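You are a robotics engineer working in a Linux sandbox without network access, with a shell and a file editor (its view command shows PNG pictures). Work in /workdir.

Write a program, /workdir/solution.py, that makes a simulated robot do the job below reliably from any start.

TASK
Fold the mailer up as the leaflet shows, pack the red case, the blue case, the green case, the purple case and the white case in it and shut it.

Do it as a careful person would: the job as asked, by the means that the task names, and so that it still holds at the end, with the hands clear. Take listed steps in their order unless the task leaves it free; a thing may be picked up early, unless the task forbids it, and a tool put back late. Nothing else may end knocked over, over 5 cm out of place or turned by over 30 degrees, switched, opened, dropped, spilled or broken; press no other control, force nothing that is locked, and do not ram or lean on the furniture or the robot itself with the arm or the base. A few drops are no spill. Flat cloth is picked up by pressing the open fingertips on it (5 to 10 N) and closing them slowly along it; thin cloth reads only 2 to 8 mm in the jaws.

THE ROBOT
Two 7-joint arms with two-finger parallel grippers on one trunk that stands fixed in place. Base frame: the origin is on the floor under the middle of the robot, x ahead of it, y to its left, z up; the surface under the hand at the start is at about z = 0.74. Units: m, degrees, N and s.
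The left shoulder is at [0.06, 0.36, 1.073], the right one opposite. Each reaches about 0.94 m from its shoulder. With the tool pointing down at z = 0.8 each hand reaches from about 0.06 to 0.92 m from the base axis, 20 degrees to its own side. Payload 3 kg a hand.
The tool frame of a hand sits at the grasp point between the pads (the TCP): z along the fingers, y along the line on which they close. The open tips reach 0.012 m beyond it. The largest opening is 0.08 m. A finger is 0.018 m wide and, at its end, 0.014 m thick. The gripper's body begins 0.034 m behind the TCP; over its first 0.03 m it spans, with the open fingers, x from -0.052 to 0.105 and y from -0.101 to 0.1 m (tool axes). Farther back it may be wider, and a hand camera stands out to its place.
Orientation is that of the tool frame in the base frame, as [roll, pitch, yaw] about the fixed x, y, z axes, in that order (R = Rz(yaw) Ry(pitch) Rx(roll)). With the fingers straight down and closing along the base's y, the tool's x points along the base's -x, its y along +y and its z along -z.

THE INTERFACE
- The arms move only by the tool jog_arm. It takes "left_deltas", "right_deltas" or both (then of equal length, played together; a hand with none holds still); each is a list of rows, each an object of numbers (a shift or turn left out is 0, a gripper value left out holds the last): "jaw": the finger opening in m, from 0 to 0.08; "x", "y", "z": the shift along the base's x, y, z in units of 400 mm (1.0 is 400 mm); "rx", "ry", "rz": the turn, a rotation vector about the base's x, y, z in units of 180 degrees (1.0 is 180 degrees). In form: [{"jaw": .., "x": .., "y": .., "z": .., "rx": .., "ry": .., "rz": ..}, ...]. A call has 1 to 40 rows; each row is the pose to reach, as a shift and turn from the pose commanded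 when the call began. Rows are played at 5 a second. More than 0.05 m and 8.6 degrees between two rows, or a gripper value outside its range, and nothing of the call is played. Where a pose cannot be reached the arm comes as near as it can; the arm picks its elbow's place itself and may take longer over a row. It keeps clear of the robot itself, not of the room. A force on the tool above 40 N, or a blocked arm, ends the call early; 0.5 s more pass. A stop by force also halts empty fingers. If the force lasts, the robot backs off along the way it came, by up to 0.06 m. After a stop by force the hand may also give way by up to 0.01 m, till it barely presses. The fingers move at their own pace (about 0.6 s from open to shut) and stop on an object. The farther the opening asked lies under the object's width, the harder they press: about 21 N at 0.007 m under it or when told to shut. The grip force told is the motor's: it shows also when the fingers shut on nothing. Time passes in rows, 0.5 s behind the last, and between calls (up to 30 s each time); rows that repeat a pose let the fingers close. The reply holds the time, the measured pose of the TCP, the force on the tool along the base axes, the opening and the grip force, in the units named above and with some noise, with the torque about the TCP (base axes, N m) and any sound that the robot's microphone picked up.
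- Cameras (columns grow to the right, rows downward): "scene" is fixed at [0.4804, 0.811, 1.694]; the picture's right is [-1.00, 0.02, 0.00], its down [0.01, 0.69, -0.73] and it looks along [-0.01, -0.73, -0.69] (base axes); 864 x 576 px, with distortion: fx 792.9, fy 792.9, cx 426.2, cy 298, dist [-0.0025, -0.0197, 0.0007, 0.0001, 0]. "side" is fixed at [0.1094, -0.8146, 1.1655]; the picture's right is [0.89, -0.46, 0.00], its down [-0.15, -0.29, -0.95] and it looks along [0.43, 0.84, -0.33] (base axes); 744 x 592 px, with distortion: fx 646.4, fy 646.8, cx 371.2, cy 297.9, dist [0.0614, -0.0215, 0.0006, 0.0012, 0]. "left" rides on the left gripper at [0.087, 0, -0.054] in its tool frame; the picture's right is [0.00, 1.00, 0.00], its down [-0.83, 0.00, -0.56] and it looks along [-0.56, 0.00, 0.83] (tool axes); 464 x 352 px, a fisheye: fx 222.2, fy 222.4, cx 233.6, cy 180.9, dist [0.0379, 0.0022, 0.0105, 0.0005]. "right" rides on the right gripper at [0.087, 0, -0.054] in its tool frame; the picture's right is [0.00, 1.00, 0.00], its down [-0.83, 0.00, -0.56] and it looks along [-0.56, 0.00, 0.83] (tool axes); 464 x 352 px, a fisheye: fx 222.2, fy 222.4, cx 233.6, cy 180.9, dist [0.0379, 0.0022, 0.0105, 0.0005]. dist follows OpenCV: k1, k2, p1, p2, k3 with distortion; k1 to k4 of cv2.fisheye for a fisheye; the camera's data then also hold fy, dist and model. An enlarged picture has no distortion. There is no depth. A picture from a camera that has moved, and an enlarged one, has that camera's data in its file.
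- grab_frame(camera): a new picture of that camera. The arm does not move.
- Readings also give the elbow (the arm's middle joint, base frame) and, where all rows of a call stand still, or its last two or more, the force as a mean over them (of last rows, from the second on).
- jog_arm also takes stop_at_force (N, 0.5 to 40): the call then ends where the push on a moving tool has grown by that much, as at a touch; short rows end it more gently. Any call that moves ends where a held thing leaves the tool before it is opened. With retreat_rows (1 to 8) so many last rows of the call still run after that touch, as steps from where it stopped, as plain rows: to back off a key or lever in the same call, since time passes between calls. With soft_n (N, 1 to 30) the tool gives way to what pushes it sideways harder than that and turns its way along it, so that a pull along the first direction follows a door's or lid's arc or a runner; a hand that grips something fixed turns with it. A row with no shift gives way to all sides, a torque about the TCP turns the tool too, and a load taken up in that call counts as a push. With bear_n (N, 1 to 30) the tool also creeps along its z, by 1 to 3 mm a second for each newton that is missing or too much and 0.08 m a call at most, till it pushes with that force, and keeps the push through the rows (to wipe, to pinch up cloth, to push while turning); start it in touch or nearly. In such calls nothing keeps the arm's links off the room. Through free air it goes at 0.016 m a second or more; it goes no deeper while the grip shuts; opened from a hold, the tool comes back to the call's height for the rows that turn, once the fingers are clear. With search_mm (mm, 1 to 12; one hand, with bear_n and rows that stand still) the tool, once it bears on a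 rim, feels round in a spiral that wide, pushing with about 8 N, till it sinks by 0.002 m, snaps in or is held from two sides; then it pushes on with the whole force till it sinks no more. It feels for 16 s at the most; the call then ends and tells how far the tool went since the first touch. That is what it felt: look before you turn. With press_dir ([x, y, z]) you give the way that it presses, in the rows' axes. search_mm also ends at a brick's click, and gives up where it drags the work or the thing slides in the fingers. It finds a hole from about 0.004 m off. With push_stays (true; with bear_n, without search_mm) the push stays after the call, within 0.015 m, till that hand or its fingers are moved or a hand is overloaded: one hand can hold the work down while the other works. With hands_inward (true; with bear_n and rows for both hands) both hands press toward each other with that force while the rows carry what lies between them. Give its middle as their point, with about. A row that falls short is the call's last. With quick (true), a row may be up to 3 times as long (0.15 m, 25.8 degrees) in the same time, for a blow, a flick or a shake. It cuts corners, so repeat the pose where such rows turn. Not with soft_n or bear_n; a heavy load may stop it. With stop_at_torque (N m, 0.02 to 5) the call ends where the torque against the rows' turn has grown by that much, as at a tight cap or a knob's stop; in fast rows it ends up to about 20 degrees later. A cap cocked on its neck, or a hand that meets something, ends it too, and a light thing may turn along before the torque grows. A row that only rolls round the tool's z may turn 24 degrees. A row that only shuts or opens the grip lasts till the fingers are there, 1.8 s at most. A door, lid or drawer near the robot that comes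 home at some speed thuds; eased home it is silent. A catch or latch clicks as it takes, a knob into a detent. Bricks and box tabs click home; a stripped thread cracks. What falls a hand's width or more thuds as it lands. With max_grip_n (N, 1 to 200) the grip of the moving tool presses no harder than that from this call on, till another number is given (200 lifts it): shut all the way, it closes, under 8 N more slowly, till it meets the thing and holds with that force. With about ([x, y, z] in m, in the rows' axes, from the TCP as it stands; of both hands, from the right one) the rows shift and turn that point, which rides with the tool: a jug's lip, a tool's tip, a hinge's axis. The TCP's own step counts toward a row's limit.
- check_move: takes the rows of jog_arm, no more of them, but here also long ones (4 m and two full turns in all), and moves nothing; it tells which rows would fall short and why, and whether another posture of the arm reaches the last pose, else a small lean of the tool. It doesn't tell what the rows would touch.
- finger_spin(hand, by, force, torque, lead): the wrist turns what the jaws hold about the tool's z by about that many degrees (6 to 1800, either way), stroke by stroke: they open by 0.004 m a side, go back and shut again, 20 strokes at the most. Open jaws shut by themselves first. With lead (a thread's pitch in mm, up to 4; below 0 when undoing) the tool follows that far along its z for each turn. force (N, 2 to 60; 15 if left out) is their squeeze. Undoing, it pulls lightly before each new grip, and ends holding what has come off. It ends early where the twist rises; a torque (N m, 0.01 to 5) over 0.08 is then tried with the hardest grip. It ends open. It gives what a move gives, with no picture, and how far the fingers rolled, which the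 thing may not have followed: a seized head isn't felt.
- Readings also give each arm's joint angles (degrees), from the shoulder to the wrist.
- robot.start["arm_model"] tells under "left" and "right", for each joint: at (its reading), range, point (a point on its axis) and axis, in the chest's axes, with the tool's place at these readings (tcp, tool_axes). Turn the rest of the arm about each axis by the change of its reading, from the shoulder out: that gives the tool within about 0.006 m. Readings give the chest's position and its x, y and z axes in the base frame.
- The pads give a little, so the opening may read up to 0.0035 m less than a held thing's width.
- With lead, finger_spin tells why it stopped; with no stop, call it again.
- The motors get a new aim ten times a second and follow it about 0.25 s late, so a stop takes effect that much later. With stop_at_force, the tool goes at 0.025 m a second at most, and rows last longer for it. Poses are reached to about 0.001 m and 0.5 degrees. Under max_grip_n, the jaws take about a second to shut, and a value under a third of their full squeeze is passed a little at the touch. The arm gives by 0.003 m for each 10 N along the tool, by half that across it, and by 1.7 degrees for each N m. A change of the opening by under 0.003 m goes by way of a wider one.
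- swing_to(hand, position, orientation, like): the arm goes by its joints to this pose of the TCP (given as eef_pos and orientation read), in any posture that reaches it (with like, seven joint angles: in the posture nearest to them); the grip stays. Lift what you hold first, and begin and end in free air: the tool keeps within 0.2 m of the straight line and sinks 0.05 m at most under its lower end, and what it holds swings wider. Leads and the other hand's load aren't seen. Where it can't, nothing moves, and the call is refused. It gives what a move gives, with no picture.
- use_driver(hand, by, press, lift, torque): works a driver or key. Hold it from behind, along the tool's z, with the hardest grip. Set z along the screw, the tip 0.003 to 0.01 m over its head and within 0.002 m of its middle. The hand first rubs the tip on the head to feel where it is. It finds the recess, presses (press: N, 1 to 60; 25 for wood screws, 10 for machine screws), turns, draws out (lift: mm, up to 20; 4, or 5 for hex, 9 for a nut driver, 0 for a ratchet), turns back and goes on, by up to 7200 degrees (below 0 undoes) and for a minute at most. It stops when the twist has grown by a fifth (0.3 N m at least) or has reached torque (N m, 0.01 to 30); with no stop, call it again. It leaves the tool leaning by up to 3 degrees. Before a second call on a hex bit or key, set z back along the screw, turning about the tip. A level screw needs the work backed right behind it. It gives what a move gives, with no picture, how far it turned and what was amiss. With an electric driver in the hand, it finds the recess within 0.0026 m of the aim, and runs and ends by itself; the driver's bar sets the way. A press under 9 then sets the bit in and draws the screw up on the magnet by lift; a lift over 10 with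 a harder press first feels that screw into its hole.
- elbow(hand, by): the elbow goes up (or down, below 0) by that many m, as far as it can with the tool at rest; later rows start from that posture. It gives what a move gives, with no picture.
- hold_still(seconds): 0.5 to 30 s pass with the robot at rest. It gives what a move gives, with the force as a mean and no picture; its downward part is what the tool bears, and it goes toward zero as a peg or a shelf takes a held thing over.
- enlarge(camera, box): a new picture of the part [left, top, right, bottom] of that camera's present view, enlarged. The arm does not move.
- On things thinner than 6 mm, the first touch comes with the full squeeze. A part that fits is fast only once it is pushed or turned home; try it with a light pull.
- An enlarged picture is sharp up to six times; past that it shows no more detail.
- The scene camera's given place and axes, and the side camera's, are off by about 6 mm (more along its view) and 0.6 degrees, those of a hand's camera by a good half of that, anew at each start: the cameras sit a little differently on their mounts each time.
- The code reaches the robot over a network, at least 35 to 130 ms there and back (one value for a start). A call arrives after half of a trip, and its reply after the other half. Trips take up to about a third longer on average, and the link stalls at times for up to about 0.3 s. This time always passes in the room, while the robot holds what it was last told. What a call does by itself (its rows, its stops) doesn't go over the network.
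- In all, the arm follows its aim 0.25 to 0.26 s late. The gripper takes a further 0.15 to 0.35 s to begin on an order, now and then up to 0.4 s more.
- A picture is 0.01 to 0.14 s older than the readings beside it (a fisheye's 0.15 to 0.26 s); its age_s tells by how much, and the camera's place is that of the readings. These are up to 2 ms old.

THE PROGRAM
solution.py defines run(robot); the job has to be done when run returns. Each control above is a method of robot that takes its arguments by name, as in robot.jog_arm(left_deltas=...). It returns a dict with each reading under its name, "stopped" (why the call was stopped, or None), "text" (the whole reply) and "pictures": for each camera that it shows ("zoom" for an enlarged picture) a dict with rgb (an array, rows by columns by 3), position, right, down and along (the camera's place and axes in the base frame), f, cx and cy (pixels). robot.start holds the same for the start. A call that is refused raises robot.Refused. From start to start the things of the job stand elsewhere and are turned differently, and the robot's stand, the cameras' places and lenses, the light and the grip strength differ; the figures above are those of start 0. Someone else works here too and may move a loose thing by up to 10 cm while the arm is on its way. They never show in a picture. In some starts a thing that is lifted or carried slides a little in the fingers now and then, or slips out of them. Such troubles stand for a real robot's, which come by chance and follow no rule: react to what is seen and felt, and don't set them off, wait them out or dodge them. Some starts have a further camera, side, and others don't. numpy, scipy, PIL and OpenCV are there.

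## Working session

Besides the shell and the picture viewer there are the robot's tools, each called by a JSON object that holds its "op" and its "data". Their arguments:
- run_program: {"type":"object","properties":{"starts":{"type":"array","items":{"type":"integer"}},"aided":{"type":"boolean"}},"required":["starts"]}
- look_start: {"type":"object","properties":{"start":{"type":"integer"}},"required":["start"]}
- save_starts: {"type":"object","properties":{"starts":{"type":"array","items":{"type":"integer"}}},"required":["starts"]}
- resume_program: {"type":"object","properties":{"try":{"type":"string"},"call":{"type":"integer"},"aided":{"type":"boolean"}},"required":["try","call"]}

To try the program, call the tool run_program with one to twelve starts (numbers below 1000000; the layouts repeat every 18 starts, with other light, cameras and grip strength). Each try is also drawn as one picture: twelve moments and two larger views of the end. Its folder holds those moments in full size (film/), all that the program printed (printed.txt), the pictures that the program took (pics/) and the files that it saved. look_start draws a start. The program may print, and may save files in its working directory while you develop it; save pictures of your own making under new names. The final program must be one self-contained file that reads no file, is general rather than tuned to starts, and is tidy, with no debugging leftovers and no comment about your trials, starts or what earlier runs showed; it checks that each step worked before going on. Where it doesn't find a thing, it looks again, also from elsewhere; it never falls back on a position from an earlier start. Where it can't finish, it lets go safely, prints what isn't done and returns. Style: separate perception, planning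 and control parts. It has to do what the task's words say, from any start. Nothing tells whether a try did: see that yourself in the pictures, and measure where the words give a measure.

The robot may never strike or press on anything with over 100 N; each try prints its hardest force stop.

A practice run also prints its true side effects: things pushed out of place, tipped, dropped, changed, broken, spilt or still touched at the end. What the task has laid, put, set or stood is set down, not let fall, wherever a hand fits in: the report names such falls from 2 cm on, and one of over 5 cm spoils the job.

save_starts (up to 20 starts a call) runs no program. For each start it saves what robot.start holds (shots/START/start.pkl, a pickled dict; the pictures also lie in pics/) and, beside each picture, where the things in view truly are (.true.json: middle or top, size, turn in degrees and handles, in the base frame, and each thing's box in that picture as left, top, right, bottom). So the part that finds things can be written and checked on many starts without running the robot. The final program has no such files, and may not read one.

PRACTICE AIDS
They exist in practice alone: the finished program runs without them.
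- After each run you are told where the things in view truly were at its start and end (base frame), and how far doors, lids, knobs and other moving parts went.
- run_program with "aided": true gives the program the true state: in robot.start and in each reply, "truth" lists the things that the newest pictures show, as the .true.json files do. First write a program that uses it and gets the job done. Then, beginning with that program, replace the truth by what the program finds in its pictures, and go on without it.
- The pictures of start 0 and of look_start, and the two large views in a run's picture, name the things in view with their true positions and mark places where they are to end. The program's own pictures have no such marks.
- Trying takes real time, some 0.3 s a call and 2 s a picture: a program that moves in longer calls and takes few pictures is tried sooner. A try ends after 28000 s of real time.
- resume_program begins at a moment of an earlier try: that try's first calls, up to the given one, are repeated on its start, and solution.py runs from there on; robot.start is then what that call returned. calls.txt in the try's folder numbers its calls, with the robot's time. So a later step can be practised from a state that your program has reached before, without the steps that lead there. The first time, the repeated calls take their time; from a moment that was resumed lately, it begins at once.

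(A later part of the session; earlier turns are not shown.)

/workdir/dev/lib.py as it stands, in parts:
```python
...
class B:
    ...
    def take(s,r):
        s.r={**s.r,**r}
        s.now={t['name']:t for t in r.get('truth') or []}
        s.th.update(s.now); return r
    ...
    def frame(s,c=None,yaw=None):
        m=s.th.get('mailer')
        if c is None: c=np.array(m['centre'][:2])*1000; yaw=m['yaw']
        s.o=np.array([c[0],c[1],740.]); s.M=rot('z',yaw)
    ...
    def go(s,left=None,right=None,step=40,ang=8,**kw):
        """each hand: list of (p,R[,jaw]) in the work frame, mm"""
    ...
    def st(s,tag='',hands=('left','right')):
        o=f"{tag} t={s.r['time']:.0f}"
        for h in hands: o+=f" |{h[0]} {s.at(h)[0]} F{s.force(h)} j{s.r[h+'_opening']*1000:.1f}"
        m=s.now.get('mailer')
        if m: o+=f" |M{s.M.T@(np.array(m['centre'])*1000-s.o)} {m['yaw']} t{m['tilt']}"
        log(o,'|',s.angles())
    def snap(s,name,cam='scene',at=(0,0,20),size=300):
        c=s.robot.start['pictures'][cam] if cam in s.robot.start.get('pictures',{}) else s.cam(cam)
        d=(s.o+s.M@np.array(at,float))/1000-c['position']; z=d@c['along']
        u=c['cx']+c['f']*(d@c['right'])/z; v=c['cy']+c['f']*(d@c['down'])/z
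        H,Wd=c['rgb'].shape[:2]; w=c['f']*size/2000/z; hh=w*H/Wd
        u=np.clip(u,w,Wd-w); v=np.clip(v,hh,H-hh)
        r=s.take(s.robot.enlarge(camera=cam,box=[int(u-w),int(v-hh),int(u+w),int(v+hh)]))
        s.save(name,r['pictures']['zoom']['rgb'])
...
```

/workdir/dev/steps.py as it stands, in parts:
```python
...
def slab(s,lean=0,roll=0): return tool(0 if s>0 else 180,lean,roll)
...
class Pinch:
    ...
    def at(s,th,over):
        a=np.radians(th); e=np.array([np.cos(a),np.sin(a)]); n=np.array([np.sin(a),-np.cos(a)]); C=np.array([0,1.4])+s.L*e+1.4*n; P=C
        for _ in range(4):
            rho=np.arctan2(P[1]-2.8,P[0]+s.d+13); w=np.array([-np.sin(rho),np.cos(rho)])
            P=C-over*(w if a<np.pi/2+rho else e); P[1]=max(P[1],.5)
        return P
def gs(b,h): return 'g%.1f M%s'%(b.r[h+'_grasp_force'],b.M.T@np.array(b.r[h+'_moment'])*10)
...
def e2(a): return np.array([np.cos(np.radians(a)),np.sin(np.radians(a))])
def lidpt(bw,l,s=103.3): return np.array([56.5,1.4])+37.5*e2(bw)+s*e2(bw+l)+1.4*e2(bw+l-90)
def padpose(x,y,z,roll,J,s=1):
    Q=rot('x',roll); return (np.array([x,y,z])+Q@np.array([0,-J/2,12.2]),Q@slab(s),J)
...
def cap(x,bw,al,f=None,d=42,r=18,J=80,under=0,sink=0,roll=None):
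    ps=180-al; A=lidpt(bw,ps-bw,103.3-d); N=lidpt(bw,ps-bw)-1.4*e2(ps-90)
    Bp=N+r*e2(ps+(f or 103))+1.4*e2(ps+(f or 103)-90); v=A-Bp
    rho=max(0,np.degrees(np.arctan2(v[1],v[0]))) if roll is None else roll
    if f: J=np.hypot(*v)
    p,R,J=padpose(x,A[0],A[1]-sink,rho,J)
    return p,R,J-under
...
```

{"op": "resume_program", "data": {"try": "042_start4", "call": 224, "aided": true}}

```text
start 4: the program ran to its end; ended at 498 s after 19 calls; force stops 0; side effects: parcel lid is still touched; parcel flap is still touched; picture: runs/044_start4/film.png
truly, at the start (base frame, m): mailer middle [0.547, 0.011, 0.741], turned -76.0 degrees; red case middle [0.559, 0.287, 0.753], turned -109.0 degrees; mailer inside top [0.549, 0.012, 0.743], turned -76.0 degrees; blue case middle [0.748, 0.236, 0.753], turned 63.0 degrees; green case middle [0.633, 0.238, 0.753], turned -141.0 degrees; purple case middle [0.435, -0.18, 0.753], turned -25.0 degrees; white case middle [0.752, -0.123, 0.753], turned 8.0 degrees; mailer right back ear middle [0.647, -0.083, 0.741], turned to 0.0 degrees (shut 90.0, open 0.0); mailer right side middle [0.575, -0.101, 0.741], turned to 0.0 degrees (shut 90.0, open 0.0); mailer right lid wing middle [0.716, -0.056, 0.741], turned to 0.0 degrees (shut 90.0, open 0.0); wooden cloth tray middle [0.564, -0.32, 0.76], turned -90.0 degrees; mailer right front ear middle [0.501, -0.118, 0.741], turned to 0.0 degrees (shut 90.0, open 0.0); mailer back wall middle [0.621, 0.029, 0.741], turned to -0.0 degrees (shut 90.0, open 0.0); mailer lid middle [0.689, 0.045, 0.741], turned to -0.0 degrees (shut 90.0, open 0.0); casting flask middle [0.734, 0.48, 0.816], turned 90.0 degrees; mailer lid flap middle [0.752, 0.061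, 0.741], turned to 0.0 degrees (shut 90.0, open 0.0)
truly, at the end (base frame, m): mailer middle [0.48, -0.009, 0.742], turned -83.0 degrees; red case middle [0.559, 0.287, 0.753], turned -109.0 degrees; mailer inside top [0.481, -0.009, 0.743], turned -83.0 degrees; blue case middle [0.748, 0.236, 0.753], turned 63.0 degrees; green case middle [0.633, 0.238, 0.753], turned -141.0 degrees; purple case middle [0.481, -0.154, 0.753], turned -21.0 degrees; white case middle [0.752, -0.123, 0.753], turned 8.0 degrees; mailer right lid wing middle [0.506, -0.096, 0.799], turned to 103.0 degrees (shut 90.0, open 0.0); mailer right side middle [0.492, -0.106, 0.76], turned to 88.2 degrees (shut 90.0, open 0.0); mailer lid middle [0.504, -0.006, 0.808], turned to 67.9 degrees (shut 90.0, open 0.0); mailer right back ear middle [0.543, -0.078, 0.76], turned to 88.0 degrees (shut 90.0, open 0.0); mailer lid flap middle [0.453, -0.013, 0.828], turned to 82.8 degrees (shut 90.0, open 0.0); mailer right front ear middle [0.436, -0.09, 0.761], turned to 89.4 degrees (shut 90.0, open 0.0); mailer wall top middle [0.427, -0.016, 0.78], turned to 81.4 degrees (shut 90.0, open 0.0); mailer inner wall middle [0.43, -0.016, 0.762], turned to 97.4 degrees (shut 90.0, open 0.0); mailer back wall middle [0.54, -0.001, 0.759], turned to 76.1 degrees (shut 90.0, open 0.0)
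truly, parts that move: mailer right back ear turns from 90 (shut) to 0 (open) degrees: 0 at the start, 0 to 90.1 on the way, 88 at the end; mailer right side turns from 90 (shut) to 0 (open) degrees: 0 at the start, 0 to 88.3 on the way, 88.2 at the end; mailer right lid wing turns from 90 (shut) to 0 (open) degrees: 0 at the start, 0 to 103 on the way, 103 at the end; mailer right front ear turns from 90 (shut) to 0 (open) degrees: 0 at the start, 0 to 89.4 on the way, 89.4 at the end; mailer back wall turns from 90 (shut) to 0 (open) degrees: -0 at the start, -0 to 90.7 on the way, 76.1 at the end; mailer lid turns from 90 (shut) to 0 (open) degrees: -0 at the start, -0 to 67.9 on the way, 67.9 at the end; mailer lid flap turns from 90 (shut) to 0 (open) degrees: 0 at the start, 0 to 83.5 on the way, 82.8 at the end; mailer left side turns from 90 (shut) to 0 (open) degrees: 88.3 at the start, 88.3 to 88.3 on the way, 88.3 at the end
```

```bash
cd /workdir && ./show; tail -18 runs/044*/calls.txt | cut -c1-150 | tr '\n' ';'
```

```text
/workdir/runs/044_start4
start t=477 |l [-84.4 -66.9  48.6] F[-2.7 -0.8 19.5] j0.0 |r [ 61.4 -16.7 103. ] F[-0.2  1.7  1.3] j79.9 |M[0. 0. 3.] -75.0 t1 | llw=92 l=32 lf=66 rlw=103
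relax t=478 |l [-84.3 -66.6  48.6] F[-1.1 -0.1 19.7] j0.0 |r [ 60.8 -16.3 101.7] F[0.3 1.8 1.9] j79.9 |M[0. 0. 2.] -75.0 t0 | llw=92 l=33 lf=66 rlw=103
left off t=482 |l [-192.4  -19.6  123.1] F[ 0.4  0.1 -0.1] j0.0 |r [ 60.8 -16.3 101.5] F[-0.5 -0.3  4.2] j79.9 |M[  0.1 -11.4   1. ] -80.0 t0 | bw=88 l=24 lf=68 rbe=89 rlw=103
al 42 t=483 |r [ 61.3 -27.4  94.3] F[-0.1 -0.5  5.1] j79.9 |M[  0.2 -14.6   1. ] -81.0 t0 | bw=91 l=30 lf=67 rbe=90 rlw=103
al 33 t=485 |r [ 61.8 -34.1  85.7] F[0.6 0.2 4.5] j79.9 |M[ -0.5 -17.5   1. ] -82.0 t0 | bw=91 l=38 lf=66 rbe=90 rlw=103
al 24 t=486 |r [ 61.4 -38.8  75.7] F[-0.2  1.1  5.2] j79.9 |M[ -1.3 -20.4   1. ] -83.0 t0 | bw=91 l=46 lf=66 rbe=90 rlw=103
J 64 g7.1 M[ 1.7  0.5 -0.3] t=488 |r [ 61.5 -31.2  75.2] F[ 0.  -1.9  6.5] j65.8 |M[ -1.3 -20.4   1. ] -83.0 t0 | l=47 lf=67 rbe=90 rlw=103
J 56 g6.2 M[ 3.7  0.9 -0.1] t=489 |r [ 61.1 -26.7  75.2] F[ 1.1 -0.8  8. ] j57.3 |M[ -3.  -18.9   1. ] -83.0 t0 | bw=89 l=49 lf=76 rbe=89 rlw=103
J 50 g8.3 M[ 7.7  0.8 -2. ] t=491 |r [ 62.1 -23.2  78. ] F[ 3.5 -0.7 15.8] j52.0 |M[ -3.  -18.9   1. ] -83.0 t0 | bw=85 l=51 lf=79 rbe=89 rlw=103
J 45 g26.1 M[ 7.9  0.8 -1.6] t=492 |r [ 61.7 -21.   78.1] F[ 4.4 -0.1 15.7] j50.9 |M[ -3.  -18.9   1. ] -83.0 t0 | bw=82 l=54 lf=81 rbe=89 rlw=103
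J 41 g32.4 M[10.1 -0.2 -1.9] t=494 |r [ 62.  -18.5  79.1] F[ 2.7  2.2 18.7] j47.5 |M[ -4.  -18.6   1. ] -83.0 t0 | bw=78 l=57 lf=83 rbe=88 rlw=103
al 18 g31.4 M[ 9.7 -3.6 -1.1] t=495 |r [ 61.6 -22.4  76.7] F[ 0.5  1.7 20.4] j47.4 |M[ -3.2 -19.8   1. ] -83.0 t0 | bw=81 l=57 lf=84 rbe=88 rlw=103
al 15 g30.2 M[10.7 -3.4 -1.5] t=496 |r [ 61.8 -22.4  72.9] F[ 0.9  2.7 20.1] j47.1 |M[ -3.2 -19.8   1. ] -83.0 t0 | bw=76 l=64 lf=83 rbe=88 rlw=103
al 12 g22.4 M[10.7 -2.3 -2.3] t=498 |r [ 61.2 -24.   70.1] F[ 2.2 -1.6 21.7] j47.1 |M[ -4.2 -19.6   2. ] -83.0 t0 | bw=76 l=68 lf=83 rbe=88 rlw=103

226 477.8 s jog_arm;227 482.0 s jog_arm;228 483.4 s jog_arm;229 484.8 s jog_arm;230 486.2 s jog_arm;231 486.3 s grab_frame;232 486.5 s enlarge;233 487.7 s jog_arm;234 488.9 s jog_arm;235 490.7 s jog_arm;236 491.9 s jog_arm;237 493.7 s jog_arm;238 493.8 s enlarge;239 495.0 s jog_arm;240 496.2 s jog_arm;241 497.9 s jog_arm;242 498.0 s enlarge;243 498.2 s grab_frame;
```

View /workdir/v/m.png

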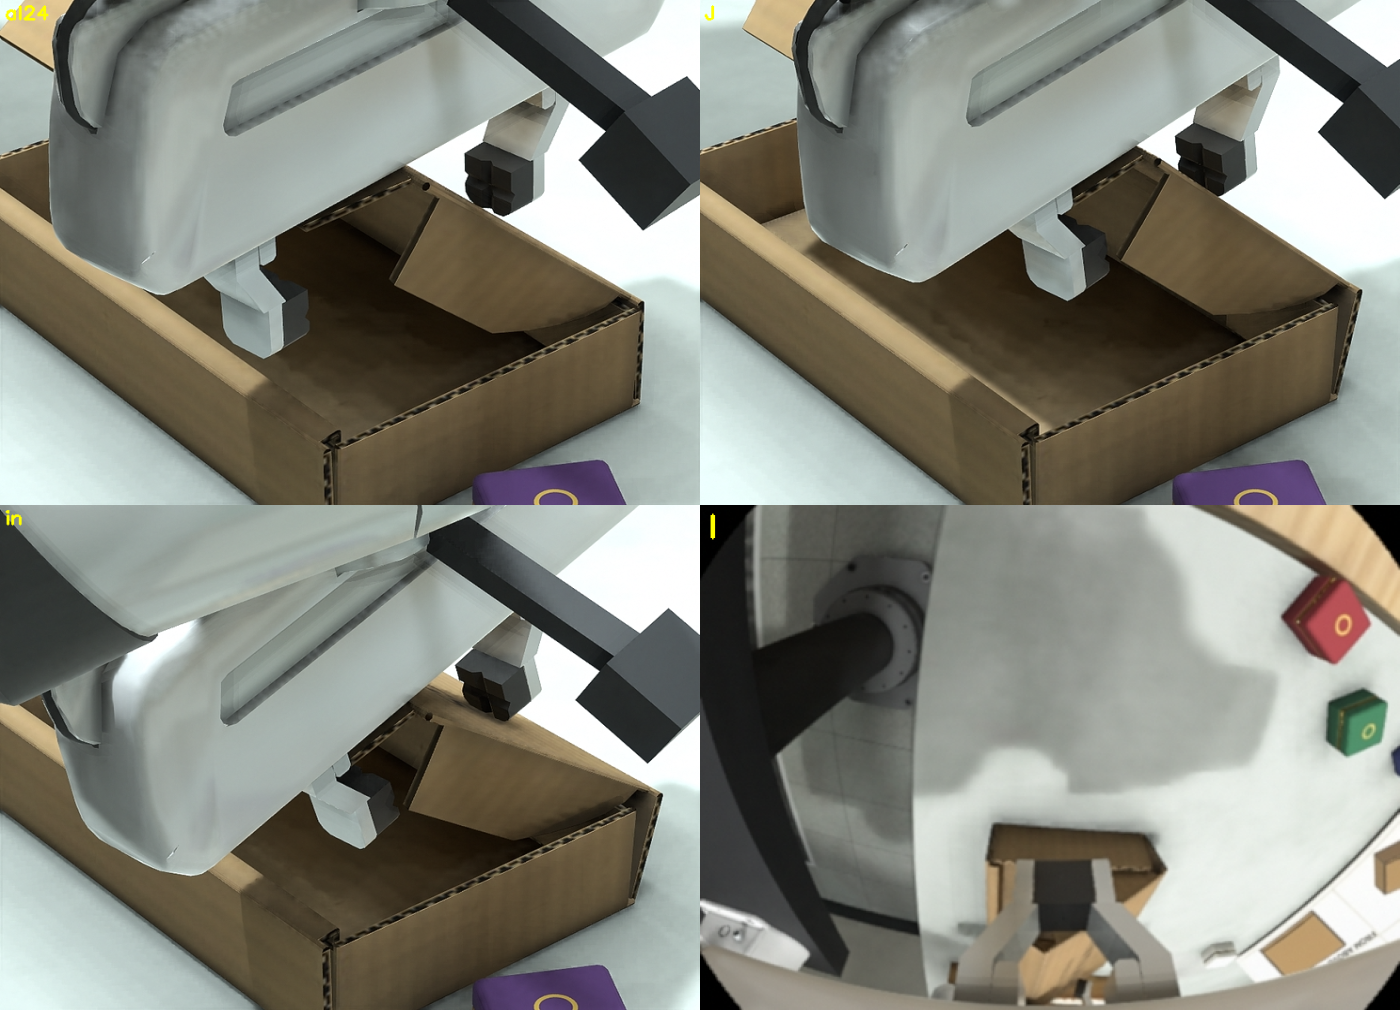

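```bash
cd /workdir && cat > dev/e27.py <<'EOF'
def run(robot):
    b=B(robot); b.take(robot.grab_frame(camera='side')); b.frame(); b.only=['lid','back']; b.st('start'); h='right'; x=62; D=56; K=55
    b.go(right=[cap(x,np.interp(a,[70,85],[90,84]),a,d=np.interp(a,[62,72,85],[D,45,42]),roll=np.interp(a,[62,75],[K-62,0])) for a in np.arange(82,61,-2.5)]); b.st('seated')
    b.snap('seated','side',(30,0,80),250)
    p,R=b.at('left'); b.go(left=[(p+(0,0,12),R)]*3+[(p+(0,-40,30),R),((-190,-20,130),slab(-1))],step=20); b.st('left off')
    b.go(right=[cap(x,90,a,d=D,roll=K-a) for a in np.arange(59,39,-3)]); b.st('40',[h])
    b.go(right=[cap(x,90,a,d=D,roll=np.interp(a,[19,40],[-6,K-40])) for a in np.arange(37,18,-3)]); b.st('19',[h])
    b.snap('19','side',(30,-30,50),200)
    def C(al,f,u):
        ps=180-al; A=lidpt(90,ps-90,103.3-D); N=lidpt(90,ps-90)-1.4*e2(ps-90); v=A-(N+20*e2(ps+f)+1.4*e2(ps+f-90))
        p,R,J=padpose(x,A[0],A[1]-1,np.degrees(np.arctan2(v[1],v[0])),np.hypot(*v)); return p,R,J-u
    for f,u in ((62,0),(78,1),(90,2),(103,3)):
        b.go(right=[C(19,f,u)]*3,max_grip_n=200); b.st('f %d '%f+gs(b,h),[h])
    b.snap('J','side',(30,-30,50),200)
    for al in (17,15,13):
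        b.go(right=[C(al,103,3)[:2]]*2,ang=2); b.st('al %d '%al+gs(b,h),[h])
    b.snap('in','side',(30,-30,50),200)
EOF
./mk dev/steps.py dev/e27.py
```

```text
(no output)
```

{"op": "resume_program", "data": {"try": "042_start4", "call": 222, "aided": true}}

```text
start 4: the program ran to its end; ended at 493 s after 17 calls; force stops 0; side effects: parcel lid is still touched; parcel flap is still touched; picture: runs/045_start4/film.png
truly, at the start (base frame, m): mailer middle [0.547, 0.011, 0.741], turned -76.0 degrees; red case middle [0.559, 0.287, 0.753], turned -109.0 degrees; mailer inside top [0.549, 0.012, 0.743], turned -76.0 degrees; blue case middle [0.748, 0.236, 0.753], turned 63.0 degrees; green case middle [0.633, 0.238, 0.753], turned -141.0 degrees; purple case middle [0.435, -0.18, 0.753], turned -25.0 degrees; white case middle [0.752, -0.123, 0.753], turned 8.0 degrees; mailer right back ear middle [0.647, -0.083, 0.741], turned to 0.0 degrees (shut 90.0, open 0.0); mailer right side middle [0.575, -0.101, 0.741], turned to 0.0 degrees (shut 90.0, open 0.0); mailer right lid wing middle [0.716, -0.056, 0.741], turned to 0.0 degrees (shut 90.0, open 0.0); wooden cloth tray middle [0.564, -0.32, 0.76], turned -90.0 degrees; mailer right front ear middle [0.501, -0.118, 0.741], turned to 0.0 degrees (shut 90.0, open 0.0); mailer back wall middle [0.621, 0.029, 0.741], turned to -0.0 degrees (shut 90.0, open 0.0); mailer lid middle [0.689, 0.045, 0.741], turned to -0.0 degrees (shut 90.0, open 0.0); casting flask middle [0.734, 0.48, 0.816], turned 90.0 degrees; mailer lid flap middle [0.752, 0.061, 0.741], turned to 0.0 degrees (shut 90.0, open 0.0)
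truly, at the end (base frame, m): mailer middle [0.488, -0.008, 0.741], turned -78.0 degrees; red case middle [0.559, 0.287, 0.753], turned -109.0 degrees; mailer inside top [0.49, -0.008, 0.743], turned -78.0 degrees; blue case middle [0.748, 0.236, 0.753], turned 63.0 degrees; green case middle [0.633, 0.238, 0.753], turned -141.0 degrees; purple case middle [0.481, -0.154, 0.753], turned -21.0 degrees; white case middle [0.752, -0.123, 0.753], turned 8.0 degrees; mailer right lid wing middle [0.514, -0.094, 0.797], turned to 103.0 degrees (shut 90.0, open 0.0); mailer right side middle [0.508, -0.103, 0.76], turned to 88.2 degrees (shut 90.0, open 0.0); mailer lid middle [0.505, -0.005, 0.806], turned to 62.9 degrees (shut 90.0, open 0.0); mailer right front ear middle [0.451, -0.092, 0.761], turned to 89.4 degrees (shut 90.0, open 0.0); mailer right back ear middle [0.556, -0.072, 0.76], turned to 88.9 degrees (shut 90.0, open 0.0); mailer lid flap middle [0.455, -0.015, 0.822], turned to 89.5 degrees (shut 90.0, open 0.0); mailer wall top middle [0.436, -0.019, 0.779], turned to 81.2 degrees (shut 90.0, open 0.0); mailer inner wall middle [0.439, -0.019, 0.762], turned to 97.5 degrees (shut 90.0, open 0.0); mailer front wall middle [0.432, -0.02, 0.76], turned to 89.2 degrees (shut 90.0, open 0.0)
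truly, parts that move: mailer right back ear turns from 90 (shut) to 0 (open) degrees: 0 at the start, 0 to 90.2 on the way, 88.9 at the end; mailer right side turns from 90 (shut) to 0 (open) degrees: 0 at the start, 0 to 88.3 on the way, 88.2 at the end; mailer right lid wing turns from 90 (shut) to 0 (open) degrees: 0 at the start, 0 to 103 on the way, 103 at the end; mailer right front ear turns from 90 (shut) to 0 (open) degrees: 0 at the start, 0 to 89.4 on the way, 89.4 at the end; mailer back wall turns from 90 (shut) to 0 (open) degrees: -0 at the start, -0 to 89.7 on the way, 84.1 at the end; mailer lid turns from 90 (shut) to 0 (open) degrees: -0 at the start, -0 to 62.9 on the way, 62.9 at the end; mailer lid flap turns from 90 (shut) to 0 (open) degrees: 0 at the start, 0 to 91.2 on the way, 89.5 at the end; mailer left side turns from 90 (shut) to 0 (open) degrees: 88.3 at the start, 88.3 to 88.3 on the way, 88.3 at the end
```

```bash
cd /workdir && ./show; tail -18 runs/045*/calls.txt | cut -c1-150 | tr '\n' ';'
```

```text
/workdir/runs/045_start4
start t=474 |l [-83.8 -67.3  48.7] F[-2.4  1.6 18.9] j0.0 |r [ 61.6  18.5 111.9] F[0.1 0.5 1.6] j79.9 |M[0. 0. 2.] -75.0 t0 | l=8 lf=81 rbe=89 rlw=103
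seated t=476 |l [-83.7 -67.4  48.7] F[-1.5  0.2 20.8] j0.0 |r [ 62.   -1.9 102. ] F[-0.3  0.1  8.4] j79.9 |M[ 0.7 -1.2  1. ] -75.0 t0 | llw=92 l=23 lf=66 rlw=103
left off t=481 |l [-191.5  -20.1  122.4] F[ 0.4 -0.  -0.3] j0.0 |r [ 61.9  -2.  101.3] F[0.  0.  7.2] j79.9 |M[ 0.7 -1.2  1. ] -75.0 t0 | llw=92 l=23 lf=66 rbe=90 rlw=103
40 t=483 |r [ 62.5 -19.2  74.8] F[0.5 0.2 4.6] j79.9 |M[0.3 1.  1. ] -75.0 t0 | l=46 lf=66 rbe=90 rlw=103
19 t=485 |r [ 62.2 -24.7  75.8] F[0.4 3.  8.3] j79.9 |M[-0.4 -9.2  1. ] -78.0 t0 | l=55 lf=54 rbe=90 rlw=103
f 62 g3.9 M[ 6.4  1.5 -0.8] t=486 |r [ 62.4 -19.5  73.6] F[ 0.7  0.1 12.1] j70.1 |M[  0.1 -11.4   1. ] -79.0 t0 | l=51 lf=79 rbe=90 rlw=103
f 78 g3.0 M[ 5.1  1.  -1.4] t=488 |r [ 62.6 -18.1  72.2] F[ 1.  -0.9 11.3] j64.4 |M[ -0.2 -12.4   1. ] -79.0 t0 | l=51 lf=91 rbe=90 rlw=103
   ! ['stopped in row 3 (right hand): the held thing left the tool; the commanded pose is now the measured one']
f 90 g1.5 M[0.3 0.4 0. ] t=489 |r [ 62.7 -16.1  73.1] F[-0.6 -0.   3.1] j59.5 |M[ -0.5 -13.3   1. ] -78.0 t0 | bw=90 l=50 lf=89 rbe=90 rlw=103
f 103 g22.7 M[ 7.2  2.  -1.6] t=490 |r [ 62.  -14.4  71.4] F[ 4.2  0.  14.9] j58.7 |M[ -1.4 -13.1   1. ] -78.0 t0 | bw=86 l=55 lf=89 rbe=89 rlw=103
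al 17 g22.2 M[ 7.5 -0.2 -2.4] t=491 |r [ 61.9 -14.3  69.2] F[ 3.3 -0.9 14.5] j58.7 |M[ -1.4 -13.1   1. ] -78.0 t0 | bw=84 l=59 lf=89 rbe=89 rlw=103
al 15 g22.8 M[ 8.1 -0.1 -2.8] t=492 |r [ 61.5 -15.3  67.1] F[ 1.1  0.4 15.1] j58.7 |M[ -1.4 -13.1   1. ] -78.0 t0 | bw=84 l=61 lf=89 rbe=89 rlw=103
al 13 g22.0 M[ 8.6  0.4 -2.7] t=493 |r [ 61.3 -16.5  65.3] F[ 1.8 -0.5 16. ] j58.6 |M[ -2.4 -12.8   1. ] -78.0 t0 | l=62 lf=90 rbe=89 rlw=103

222 473.8 s enlarge;223 474.0 s grab_frame;224 476.4 s jog_arm;225 476.5 s grab_frame;226 476.6 s enlarge;227 480.9 s jog_arm;228 482.9 s jog_arm;229 484.9 s jog_arm;230 485.0 s enlarge;231 486.3 s jog_arm;232 487.5 s jog_arm;233 488.9 s jog_arm;234 490.1 s jog_arm;235 490.2 s enlarge;236 491.2 s jog_arm;237 492.3 s jog_arm;238 493.2 s jog_arm;239 493.4 s enlarge;
```

View /workdir/v/m.png

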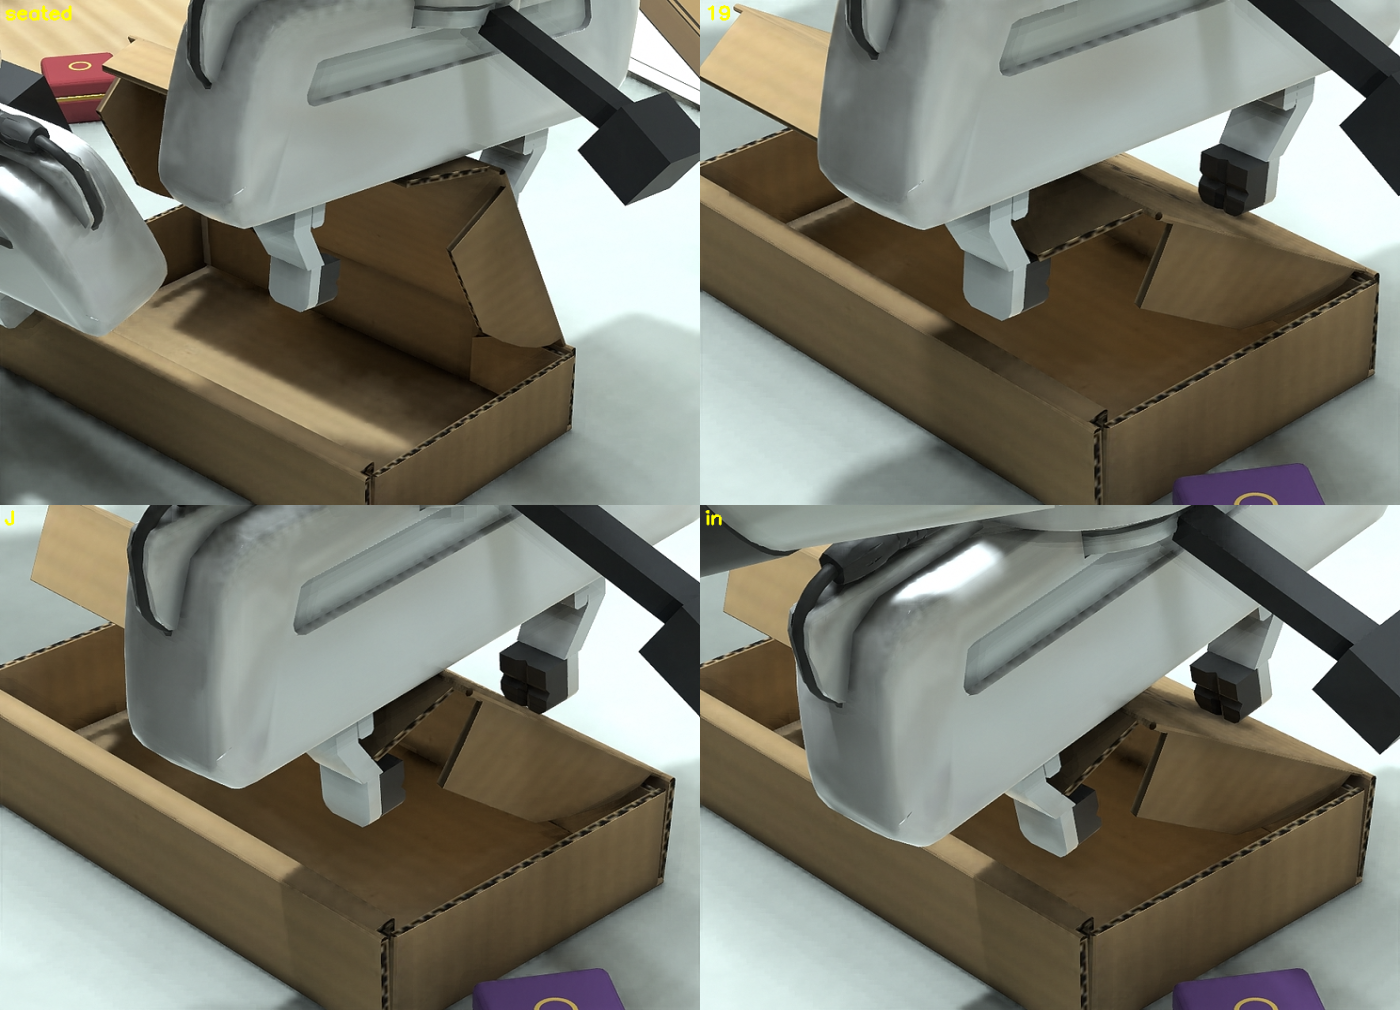

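```bash
cd /workdir && cat > dev/e28.py <<'EOF'
def run(robot):
    b=B(robot); b.take(robot.grab_frame(camera='side')); b.frame(); b.only=['lid','back wall']; b.st('start'); h='right'; x=62; D=56; K=55
    for a in np.arange(38,19,-2):
        b.go(right=[cap(x,90,a,d=D,roll=np.interp(a,[19,40],[-6,K-40]))]*3); 
        p,R=b.at(h); A=p+R@np.array([0,0,12.2])+40*(R[:,1] if R[1,1]>0 else -R[:,1]); m=b.now['mailer']; c=b.M.T@(np.array(m['centre'])*1000-b.o)
        l=b.now['mailer lid']['now']; al=90-l; v=A[1:]-(56.5+c[1]+x*np.radians(m['yaw']+75),38.9)
        b.st('%d s=%.1f n=%.1f'%(a,v@e2(180-al),v@e2(90-al)),[h])
EOF
./mk dev/steps.py dev/e28.py
```

```text
(no output)
```

{"op": "resume_program", "data": {"try": "045_start4", "call": 228, "aided": true}}

```text
start 4: the program ran to its end; ended at 495 s after 11 calls; force stops 0; side effects: parcel lid is still touched; parcel flap is still touched; picture: runs/046_start4/film.png
truly, at the start (base frame, m): mailer middle [0.547, 0.011, 0.741], turned -76.0 degrees; red case middle [0.559, 0.287, 0.753], turned -109.0 degrees; mailer inside top [0.549, 0.012, 0.743], turned -76.0 degrees; blue case middle [0.748, 0.236, 0.753], turned 63.0 degrees; green case middle [0.633, 0.238, 0.753], turned -141.0 degrees; purple case middle [0.435, -0.18, 0.753], turned -25.0 degrees; white case middle [0.752, -0.123, 0.753], turned 8.0 degrees; mailer right back ear middle [0.647, -0.083, 0.741], turned to 0.0 degrees (shut 90.0, open 0.0); mailer right side middle [0.575, -0.101, 0.741], turned to 0.0 degrees (shut 90.0, open 0.0); mailer right lid wing middle [0.716, -0.056, 0.741], turned to 0.0 degrees (shut 90.0, open 0.0); wooden cloth tray middle [0.564, -0.32, 0.76], turned -90.0 degrees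; mailer right front ear middle [0.501, -0.118, 0.741], turned to 0.0 degrees (shut 90.0, open 0.0); mailer back wall middle [0.621, 0.029, 0.741], turned to -0.0 degrees (shut 90.0, open 0.0); mailer lid middle [0.689, 0.045, 0.741], turned to -0.0 degrees (shut 90.0, open 0.0); casting flask middle [0.734, 0.48, 0.816], turned 90.0 degrees; mailer lid flap middle [0.752, 0.061, 0.741], turned to 0.0 degrees (shut 90.0, open 0.0)
truly, at the end (base frame, m): mailer middle [0.492, -0.009, 0.741], turned -78.0 degrees; red case middle [0.559, 0.287, 0.753], turned -109.0 degrees; blue case middle [0.748, 0.236, 0.753], turned 63.0 degrees; green case middle [0.633, 0.238, 0.753], turned -141.0 degrees; purple case middle [0.481, -0.154, 0.753], turned -21.0 degrees; white case middle [0.752, -0.123, 0.753], turned 8.0 degrees; mailer right lid wing middle [0.514, -0.095, 0.796], turned to 103.0 degrees (shut 90.0, open 0.0); mailer right side middle [0.512, -0.104, 0.76], turned to 88.2 degrees (shut 90.0, open 0.0); mailer lid middle [0.504, -0.006, 0.806], turned to 57.1 degrees (shut 90.0, open 0.0); mailer lid flap middle [0.448, -0.018, 0.829], turned to 50.7 degrees (shut 90.0, open 0.0); mailer wall top middle [0.439, -0.02, 0.779], turned to 81.2 degrees (shut 90.0, open 0.0); mailer right back ear middle [0.56, -0.072, 0.76], turned to 90.1 degrees (shut 90.0, open 0.0); mailer inner wall middle [0.443, -0.019, 0.761], turned to 97.5 degrees (shut 90.0, open 0.0); mailer front wall middle [0.436, -0.02, 0.76], turned to 89.2 degrees (shut 90.0, open 0.0); mailer back wall middle [0.547, 0.003, 0.76], turned to 90.7 degrees (shut 90.0, open 0.0); mailer left lid wing middle [0.476, 0.082, 0.796], turned to 92.0 degrees (shut 90.0, open 0.0)
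truly, parts that move: mailer right back ear turns from 90 (shut) to 0 (open) degrees: 0 at the start, 0 to 90.1 on the way, 90.1 at the end; mailer right side turns from 90 (shut) to 0 (open) degrees: 0 at the start, 0 to 88.3 on the way, 88.2 at the end; mailer right lid wing turns from 90 (shut) to 0 (open) degrees: 0 at the start, 0 to 103 on the way, 103 at the end; mailer right front ear turns from 90 (shut) to 0 (open) degrees: 0 at the start, 0 to 0 on the way, 0 at the end; mailer back wall turns from 90 (shut) to 0 (open) degrees: -0 at the start, -0 to 90.7 on the way, 90.7 at the end; mailer lid turns from 90 (shut) to 0 (open) degrees: -0 at the start, -0 to 57.1 on the way, 57.1 at the end; mailer lid flap turns from 90 (shut) to 0 (open) degrees: 0 at the start, 0 to 80.8 on the way, 50.7 at the end; mailer left side turns from 90 (shut) to 0 (open) degrees: 88.3 at the start, 88.3 to 88.3 on the way, 88.3 at the end
```

```bash
cd /workdir && ./show
```

```text
/workdir/runs/046_start4
start t=483 |l [-191.5  -21.2  122.4] F[-0.7  0.7 -0.9] j0.0 |r [ 62.1 -20.2  74.7] F[-0.1 -0.5  4.2] j79.9 |M[0. 0. 1.] -75.0 t0 | bw=91 l=46 lf=66 rlw=103
38 s=44.5 n=0.4 t=484 |r [ 61.7 -22.   71.2] F[0.1 0.1 2.6] j79.9 |M[ 0.4 -2.2  1. ] -76.0 t0 | bw=91 l=50 lf=66 rlw=103
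36 s=44.6 n=-0.1 t=485 |r [ 61.8 -23.4  71. ] F[-1.3  2.   2.8] j79.9 |M[ 0.4 -2.2  1. ] -76.0 t0 | bw=91 l=52 lf=66 rlw=103
34 s=40.8 n=0.3 t=487 |r [ 61.5 -23.1  71.5] F[ 1.4 -0.2  1.5] j79.9 |M[-0.3 -5.1  1. ] -77.0 t0 | bw=91 l=50 lf=66 rlw=103
32 s=38.3 n=0.6 t=488 |r [ 61.7 -23.9  71.4] F[-0.1  0.9  3.2] j79.9 |M[-0.8 -7.   1. ] -78.0 t0 | bw=91 l=50 lf=66 rlw=103
30 s=37.3 n=0.5 t=489 |r [ 61.8 -24.2  71.6] F[-0.2  0.9  3.7] j79.9 |M[-1.1 -8.   1. ] -78.0 t0 | bw=91 l=51 lf=66 rlw=103
28 s=37.1 n=0.4 t=490 |r [ 61.8 -24.3  72. ] F[-0.2  0.8  4.6] j79.9 |M[-1.1 -8.   1. ] -78.0 t0 | bw=91 l=52 lf=66 rlw=103
26 s=37.5 n=0.2 t=491 |r [ 61.8 -25.5  72.3] F[-0.4 -0.2  4. ] j79.9 |M[-1.1 -8.   1. ] -78.0 t0 | bw=91 l=55 lf=66 rlw=103
24 s=36.1 n=0.5 t=493 |r [ 61.1 -26.   72.6] F[0.6 1.1 3.9] j79.9 |M[-1.6 -9.9  1. ] -78.0 t0 | bw=91 l=56 lf=65 rlw=103
22 s=35.5 n=0.4 t=494 |r [ 61.5 -25.6  73.1] F[-1.3 -0.3  6.3] j79.9 |M[ -0.7 -10.2   1. ] -78.0 t0 | bw=91 l=56 lf=59 rlw=103
20 s=35.6 n=0.1 t=495 |r [ 61.6 -25.7  73.6] F[0.7 2.3 8.3] j79.9 |M[ -0.7 -10.2   1. ] -78.0 t0 | bw=91 l=57 lf=51 rlw=103
```

```bash
cd /workdir && cat >> dev/steps.py <<'EOF'
def nose(al,bw=90): return lidpt(bw,180-al-bw)
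def tuckpose(x,al,f,u,D,r=20):
    ps=180-al; A=lidpt(90,ps-90,103.3-D); N=lidpt(90,ps-90)-1.4*e2(ps-90); v=A-(N+r*e2(ps+f)+1.4*e2(ps+f-90))
    p,R,J=padpose(x,A[0],A[1]-2,np.degrees(np.arctan2(v[1],v[0])),np.hypot(*v)); return p,R,J-u
EOF
cat > dev/e29.py <<'EOF'
def run(robot):
    b=B(robot); b.take(robot.grab_frame(camera='side')); b.frame(); b.only=['lid','back wall']; b.st('start'); h='right'; x=62; bw=28; R=slab(1); D=50
    def P(bw,l,low=11): c=lidpt(bw,l); return ((x,c[0]+14.7,c[1]-low+12.2),R,0)
    def T(al,dy=0): c=nose(al); return ((x,c[0]+dy,c[1]+12.2-1),R,0)
    p=np.array(P(bw,0)[0])
    b.go(right=[(p+(0,18,60),R,0)]*3+[(p+(0,18,0),R,0),P(bw,0),P(bw+3,5)]+[P(a,13) for a in np.arange(bw+8,80,4)]+[P(82,13)]); b.st('vert')
    b.go(right=[T(62,35),T(62,14),T(62,0)],step=5); b.st('top')
    b.snap('top','side',(30,0,100),200)
    p,Q=b.at('left'); b.go(left=[(p+(0,0,12),Q)]*3+[(p+(0,-40,30),Q),((-190,-20,130),slab(-1))],step=20); b.st('left off')
    b.go(right=[T(a) for a in np.arange(59,21,-3)]); b.st('23',[h])
    for J in (20,40,60,80):
        b.go(right=[padpose(x,*(lidpt(90,68,103.3-J/2*1.08)-(0,2)),0,J)]*3); b.st('J%d'%J,[h])
    b.go(right=[padpose(x,*(lidpt(90,71,103.3-D)-(0,2)),-5,80)]*2,step=3); b.st('D',[h])
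    b.snap('19','side',(30,-30,50),200)
    for f,u in ((62,0),(78,1),(90,2),(103,3)):
        b.go(right=[tuckpose(x,19,f,u,D)]*3,max_grip_n=200); b.st('f %d '%f+gs(b,h),[h])
    b.snap('J','side',(30,-30,50),200)
    for al in (17,15,13):
        b.go(right=[tuckpose(x,al,103,3,D)[:2]]*2,ang=2); b.st('al %d '%al+gs(b,h),[h])
    b.snap('in','side',(30,-30,50),200)
EOF
./mk dev/steps.py dev/e29.py
```

```text
(no output)
```

{"op": "resume_program", "data": {"try": "041_start4", "call": 217, "aided": true}}

```text
start 4: the program ran to its end; ended at 498 s after 22 calls; force stops 0; side effects: parcel roll is still touched; picture: runs/047_start4/film.png
truly, at the start (base frame, m): mailer middle [0.547, 0.011, 0.741], turned -76.0 degrees; red case middle [0.559, 0.287, 0.753], turned -109.0 degrees; mailer inside top [0.549, 0.012, 0.743], turned -76.0 degrees; blue case middle [0.748, 0.236, 0.753], turned 63.0 degrees; green case middle [0.633, 0.238, 0.753], turned -141.0 degrees; purple case middle [0.435, -0.18, 0.753], turned -25.0 degrees; white case middle [0.752, -0.123, 0.753], turned 8.0 degrees; mailer right back ear middle [0.647, -0.083, 0.741], turned to 0.0 degrees (shut 90.0, open 0.0); mailer right side middle [0.575, -0.101, 0.741], turned to 0.0 degrees (shut 90.0, open 0.0); mailer right lid wing middle [0.716, -0.056, 0.741], turned to 0.0 degrees (shut 90.0, open 0.0); wooden cloth tray middle [0.564, -0.32, 0.76], turned -90.0 degrees; mailer right front ear middle [0.501, -0.118, 0.741], turned to 0.0 degrees (shut 90.0, open 0.0); mailer back wall middle [0.621, 0.029, 0.741], turned to -0.0 degrees (shut 90.0, open 0.0); mailer lid middle [0.689, 0.045, 0.741], turned to -0.0 degrees (shut 90.0, open 0.0); casting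 flask middle [0.734, 0.48, 0.816], turned 90.0 degrees; mailer lid flap middle [0.752, 0.061, 0.741], turned to 0.0 degrees (shut 90.0, open 0.0)
truly, at the end (base frame, m): mailer middle [0.501, -0.006, 0.742], turned -74.0 degrees; red case middle [0.559, 0.287, 0.753], turned -109.0 degrees; mailer inside top [0.502, -0.005, 0.743], turned -74.0 degrees; blue case middle [0.748, 0.236, 0.753], turned 63.0 degrees; green case middle [0.633, 0.238, 0.753], turned -141.0 degrees; purple case middle [0.481, -0.154, 0.753], turned -21.0 degrees; white case middle [0.752, -0.123, 0.753], turned 8.0 degrees; mailer right front ear middle [0.47, -0.092, 0.761], turned to 89.4 degrees (shut 90.0, open 0.0); mailer right side middle [0.527, -0.099, 0.76], turned to 88.3 degrees (shut 90.0, open 0.0); mailer wall top middle [0.449, -0.021, 0.779], turned to 81.2 degrees (shut 90.0, open 0.0); mailer inner wall middle [0.453, -0.019, 0.761], turned to 97.5 degrees (shut 90.0, open 0.0); mailer front wall middle [0.446, -0.021, 0.76], turned to 89.2 degrees (shut 90.0, open 0.0); mailer right back ear middle [0.574, -0.064, 0.761], turned to 85.8 degrees (shut 90.0, open 0.0); mailer back wall middle [0.572, 0.015, 0.749], turned to 21.6 degrees (shut 90.0, open 0.0); mailer left side middle [0.474, 0.088, 0.761], turned to 88.3 degrees (shut 90.0, open 0.0); mailer right lid wing middle [0.656, -0.054, 0.788], turned to 103.0 degrees (shut 90.0, open 0.0)
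truly, parts that move: mailer right back ear turns from 90 (shut) to 0 (open) degrees: 0 at the start, 0 to 85.8 on the way, 85.8 at the end; mailer right side turns from 90 (shut) to 0 (open) degrees: 0 at the start, 0 to 88.3 on the way, 88.3 at the end; mailer right lid wing turns from 90 (shut) to 0 (open) degrees: 0 at the start, 0 to 103 on the way, 103 at the end; mailer right front ear turns from 90 (shut) to 0 (open) degrees: 0 at the start, 0 to 89.4 on the way, 89.4 at the end; mailer back wall turns from 90 (shut) to 0 (open) degrees: -0 at the start, -0 to 21.6 on the way, 21.6 at the end; mailer lid turns from 90 (shut) to 0 (open) degrees: -0 at the start, -0.6 to 0.7 on the way, -0.6 at the end; mailer lid flap turns from 90 (shut) to 0 (open) degrees: 0 at the start, 0 to 65.7 on the way, 65.7 at the end; mailer left side turns from 90 (shut) to 0 (open) degrees: 88.3 at the start, 88.3 to 88.3 on the way, 88.3 at the end
```

```bash
cd /workdir && ./show; tail -22 runs/047*/calls.txt | cut -c1-150 | tr '\n' ';'
```

```text
/workdir/runs/047_start4
start t=467 |l [-83.8 -66.4  48.8] F[-3.7 -0.5 19.7] j0.0 |r [ 61.4 164.8 143.9] F[ 0.4  0.2 -0.3] j79.9 |M[0. 0. 2.] -74.0 t0 | lf=66 rlw=103
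vert t=472 |l [-83.3 -66.6  48.8] F[-2.8 -0.6 20.3] j0.0 |r [ 61.9  68.7 142.7] F[ 0.   0.4 -0.5] j0.0 |M[ 1.  -0.3  2. ] -74.0 t1 | rlw=103
top t=475 |l [-83.  -66.8  48.8] F[-3.1  0.1 20.9] j0.0 |r [ 62.3   9.8 141.9] F[0.  0.5 0.5] j0.0 |M[ 1.  -0.3  2. ] -74.0 t1 | bw=22 rlw=103
left off t=480 |l [-190.9  -21.2  122.6] F[0.4 0.4 0. ] j0.0 |r [ 62.5  10.2 141.6] F[-0.6 -0.3 -0.6] j0.0 |M[ 1.  -0.3  1. ] -74.0 t0 | bw=22 rlw=103
23 t=483 |r [ 62.4 -37.7  90.7] F[-0.1  0.1  0.1] j0.0 |M[ 1.  -0.3  1. ] -74.0 t0 | bw=22 rlw=103
J20 t=484 |r [ 61.6 -37.6  83.8] F[-0.3  0.2  0.2] j20.1 |M[ 1.  -0.3  1. ] -74.0 t0 | bw=22 rlw=103
J40 t=485 |r [ 61.7 -38.1  80.5] F[ 0.8 -0.2 -0.1] j40.1 |M[ 1.  -0.3  1. ] -74.0 t0 | bw=22 rlw=103
J60 t=487 |r [ 61.8 -38.2  76.5] F[ 0.5 -0.5  0.3] j59.6 |M[ 1.  -0.3  1. ] -74.0 t0 | bw=22 rlw=103
J80 t=488 |r [ 61.8 -37.8  72.7] F[ 0.4  0.2 -0.8] j79.6 |M[ 1.  -0.3  1. ] -74.0 t0 | bw=22 rlw=103
D t=489 |r [ 61.9 -31.9  71.5] F[-0.3  0.3  0. ] j79.6 |M[ 1.  -0.3  1. ] -74.0 t0 | bw=22 rlw=103
f 62 g0.0 M[-0.  -0.1 -0.1] t=490 |r [ 61.7 -24.2  68.8] F[-0.7  0.5  0.1] j63.0 |M[ 1.  -0.3  1. ] -74.0 t0 | bw=22 rlw=103
f 78 g0.0 M[-0.2 -0.1  0.1] t=492 |r [ 61.9 -22.   66.9] F[-0.2 -0.  -0.2] j57.9 |M[ 1.  -0.3  1. ] -74.0 t0 | bw=22 rlw=103
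f 90 g0.1 M[-0.  -0.1 -0.1] t=493 |r [ 61.9 -21.5  65.6] F[ 1.2 -0.4 -0.2] j54.0 |M[ 1.  -0.3  1. ] -74.0 t0 | bw=22 rlw=103
f 103 g0.2 M[ 0.1  0.2 -0.2] t=495 |r [ 61.4 -20.3  65.6] F[-0.3  0.4 -0.5] j48.0 |M[ 1.  -0.3  1. ] -74.0 t0 | bw=22 rlw=103
al 17 g0.0 M[ 0.2 -0.2  0.2] t=496 |r [ 62.3 -21.3  61.9] F[ 0.1 -0.3 -0.8] j48.0 |M[ 1.  -0.3  1. ] -74.0 t0 | bw=22 rlw=103
al 15 g0.1 M[ 0.3  0.  -0.3] t=497 |r [ 62.9 -22.   59.9] F[ 0.4  0.1 -0.4] j48.0 |M[ 1.  -0.3  1. ] -74.0 t0 | bw=22 rlw=103
al 13 g0.1 M[-1.1  0.   0.3] t=498 |r [ 63.2 -22.6  59.2] F[0.2 0.9 4.9] j47.6 |M[ 1.  -0.3  2. ] -74.0 t0 | bw=22 rlw=103

218 467.4 s grab_frame;219 472.1 s jog_arm;220 475.3 s jog_arm;221 475.4 s grab_frame;222 475.5 s enlarge;223 479.8 s jog_arm;224 483.0 s jog_arm;225 484.2 s jog_arm;226 485.4 s jog_arm;227 486.6 s jog_arm;228 487.8 s jog_arm;229 489.2 s jog_arm;230 489.3 s enlarge;231 490.5 s jog_arm;232 491.7 s jog_arm;233 493.4 s jog_arm;234 495.1 s jog_arm;235 495.2 s enlarge;236 496.3 s jog_arm;237 497.3 s jog_arm;238 498.3 s jog_arm;239 498.4 s enlarge;
```

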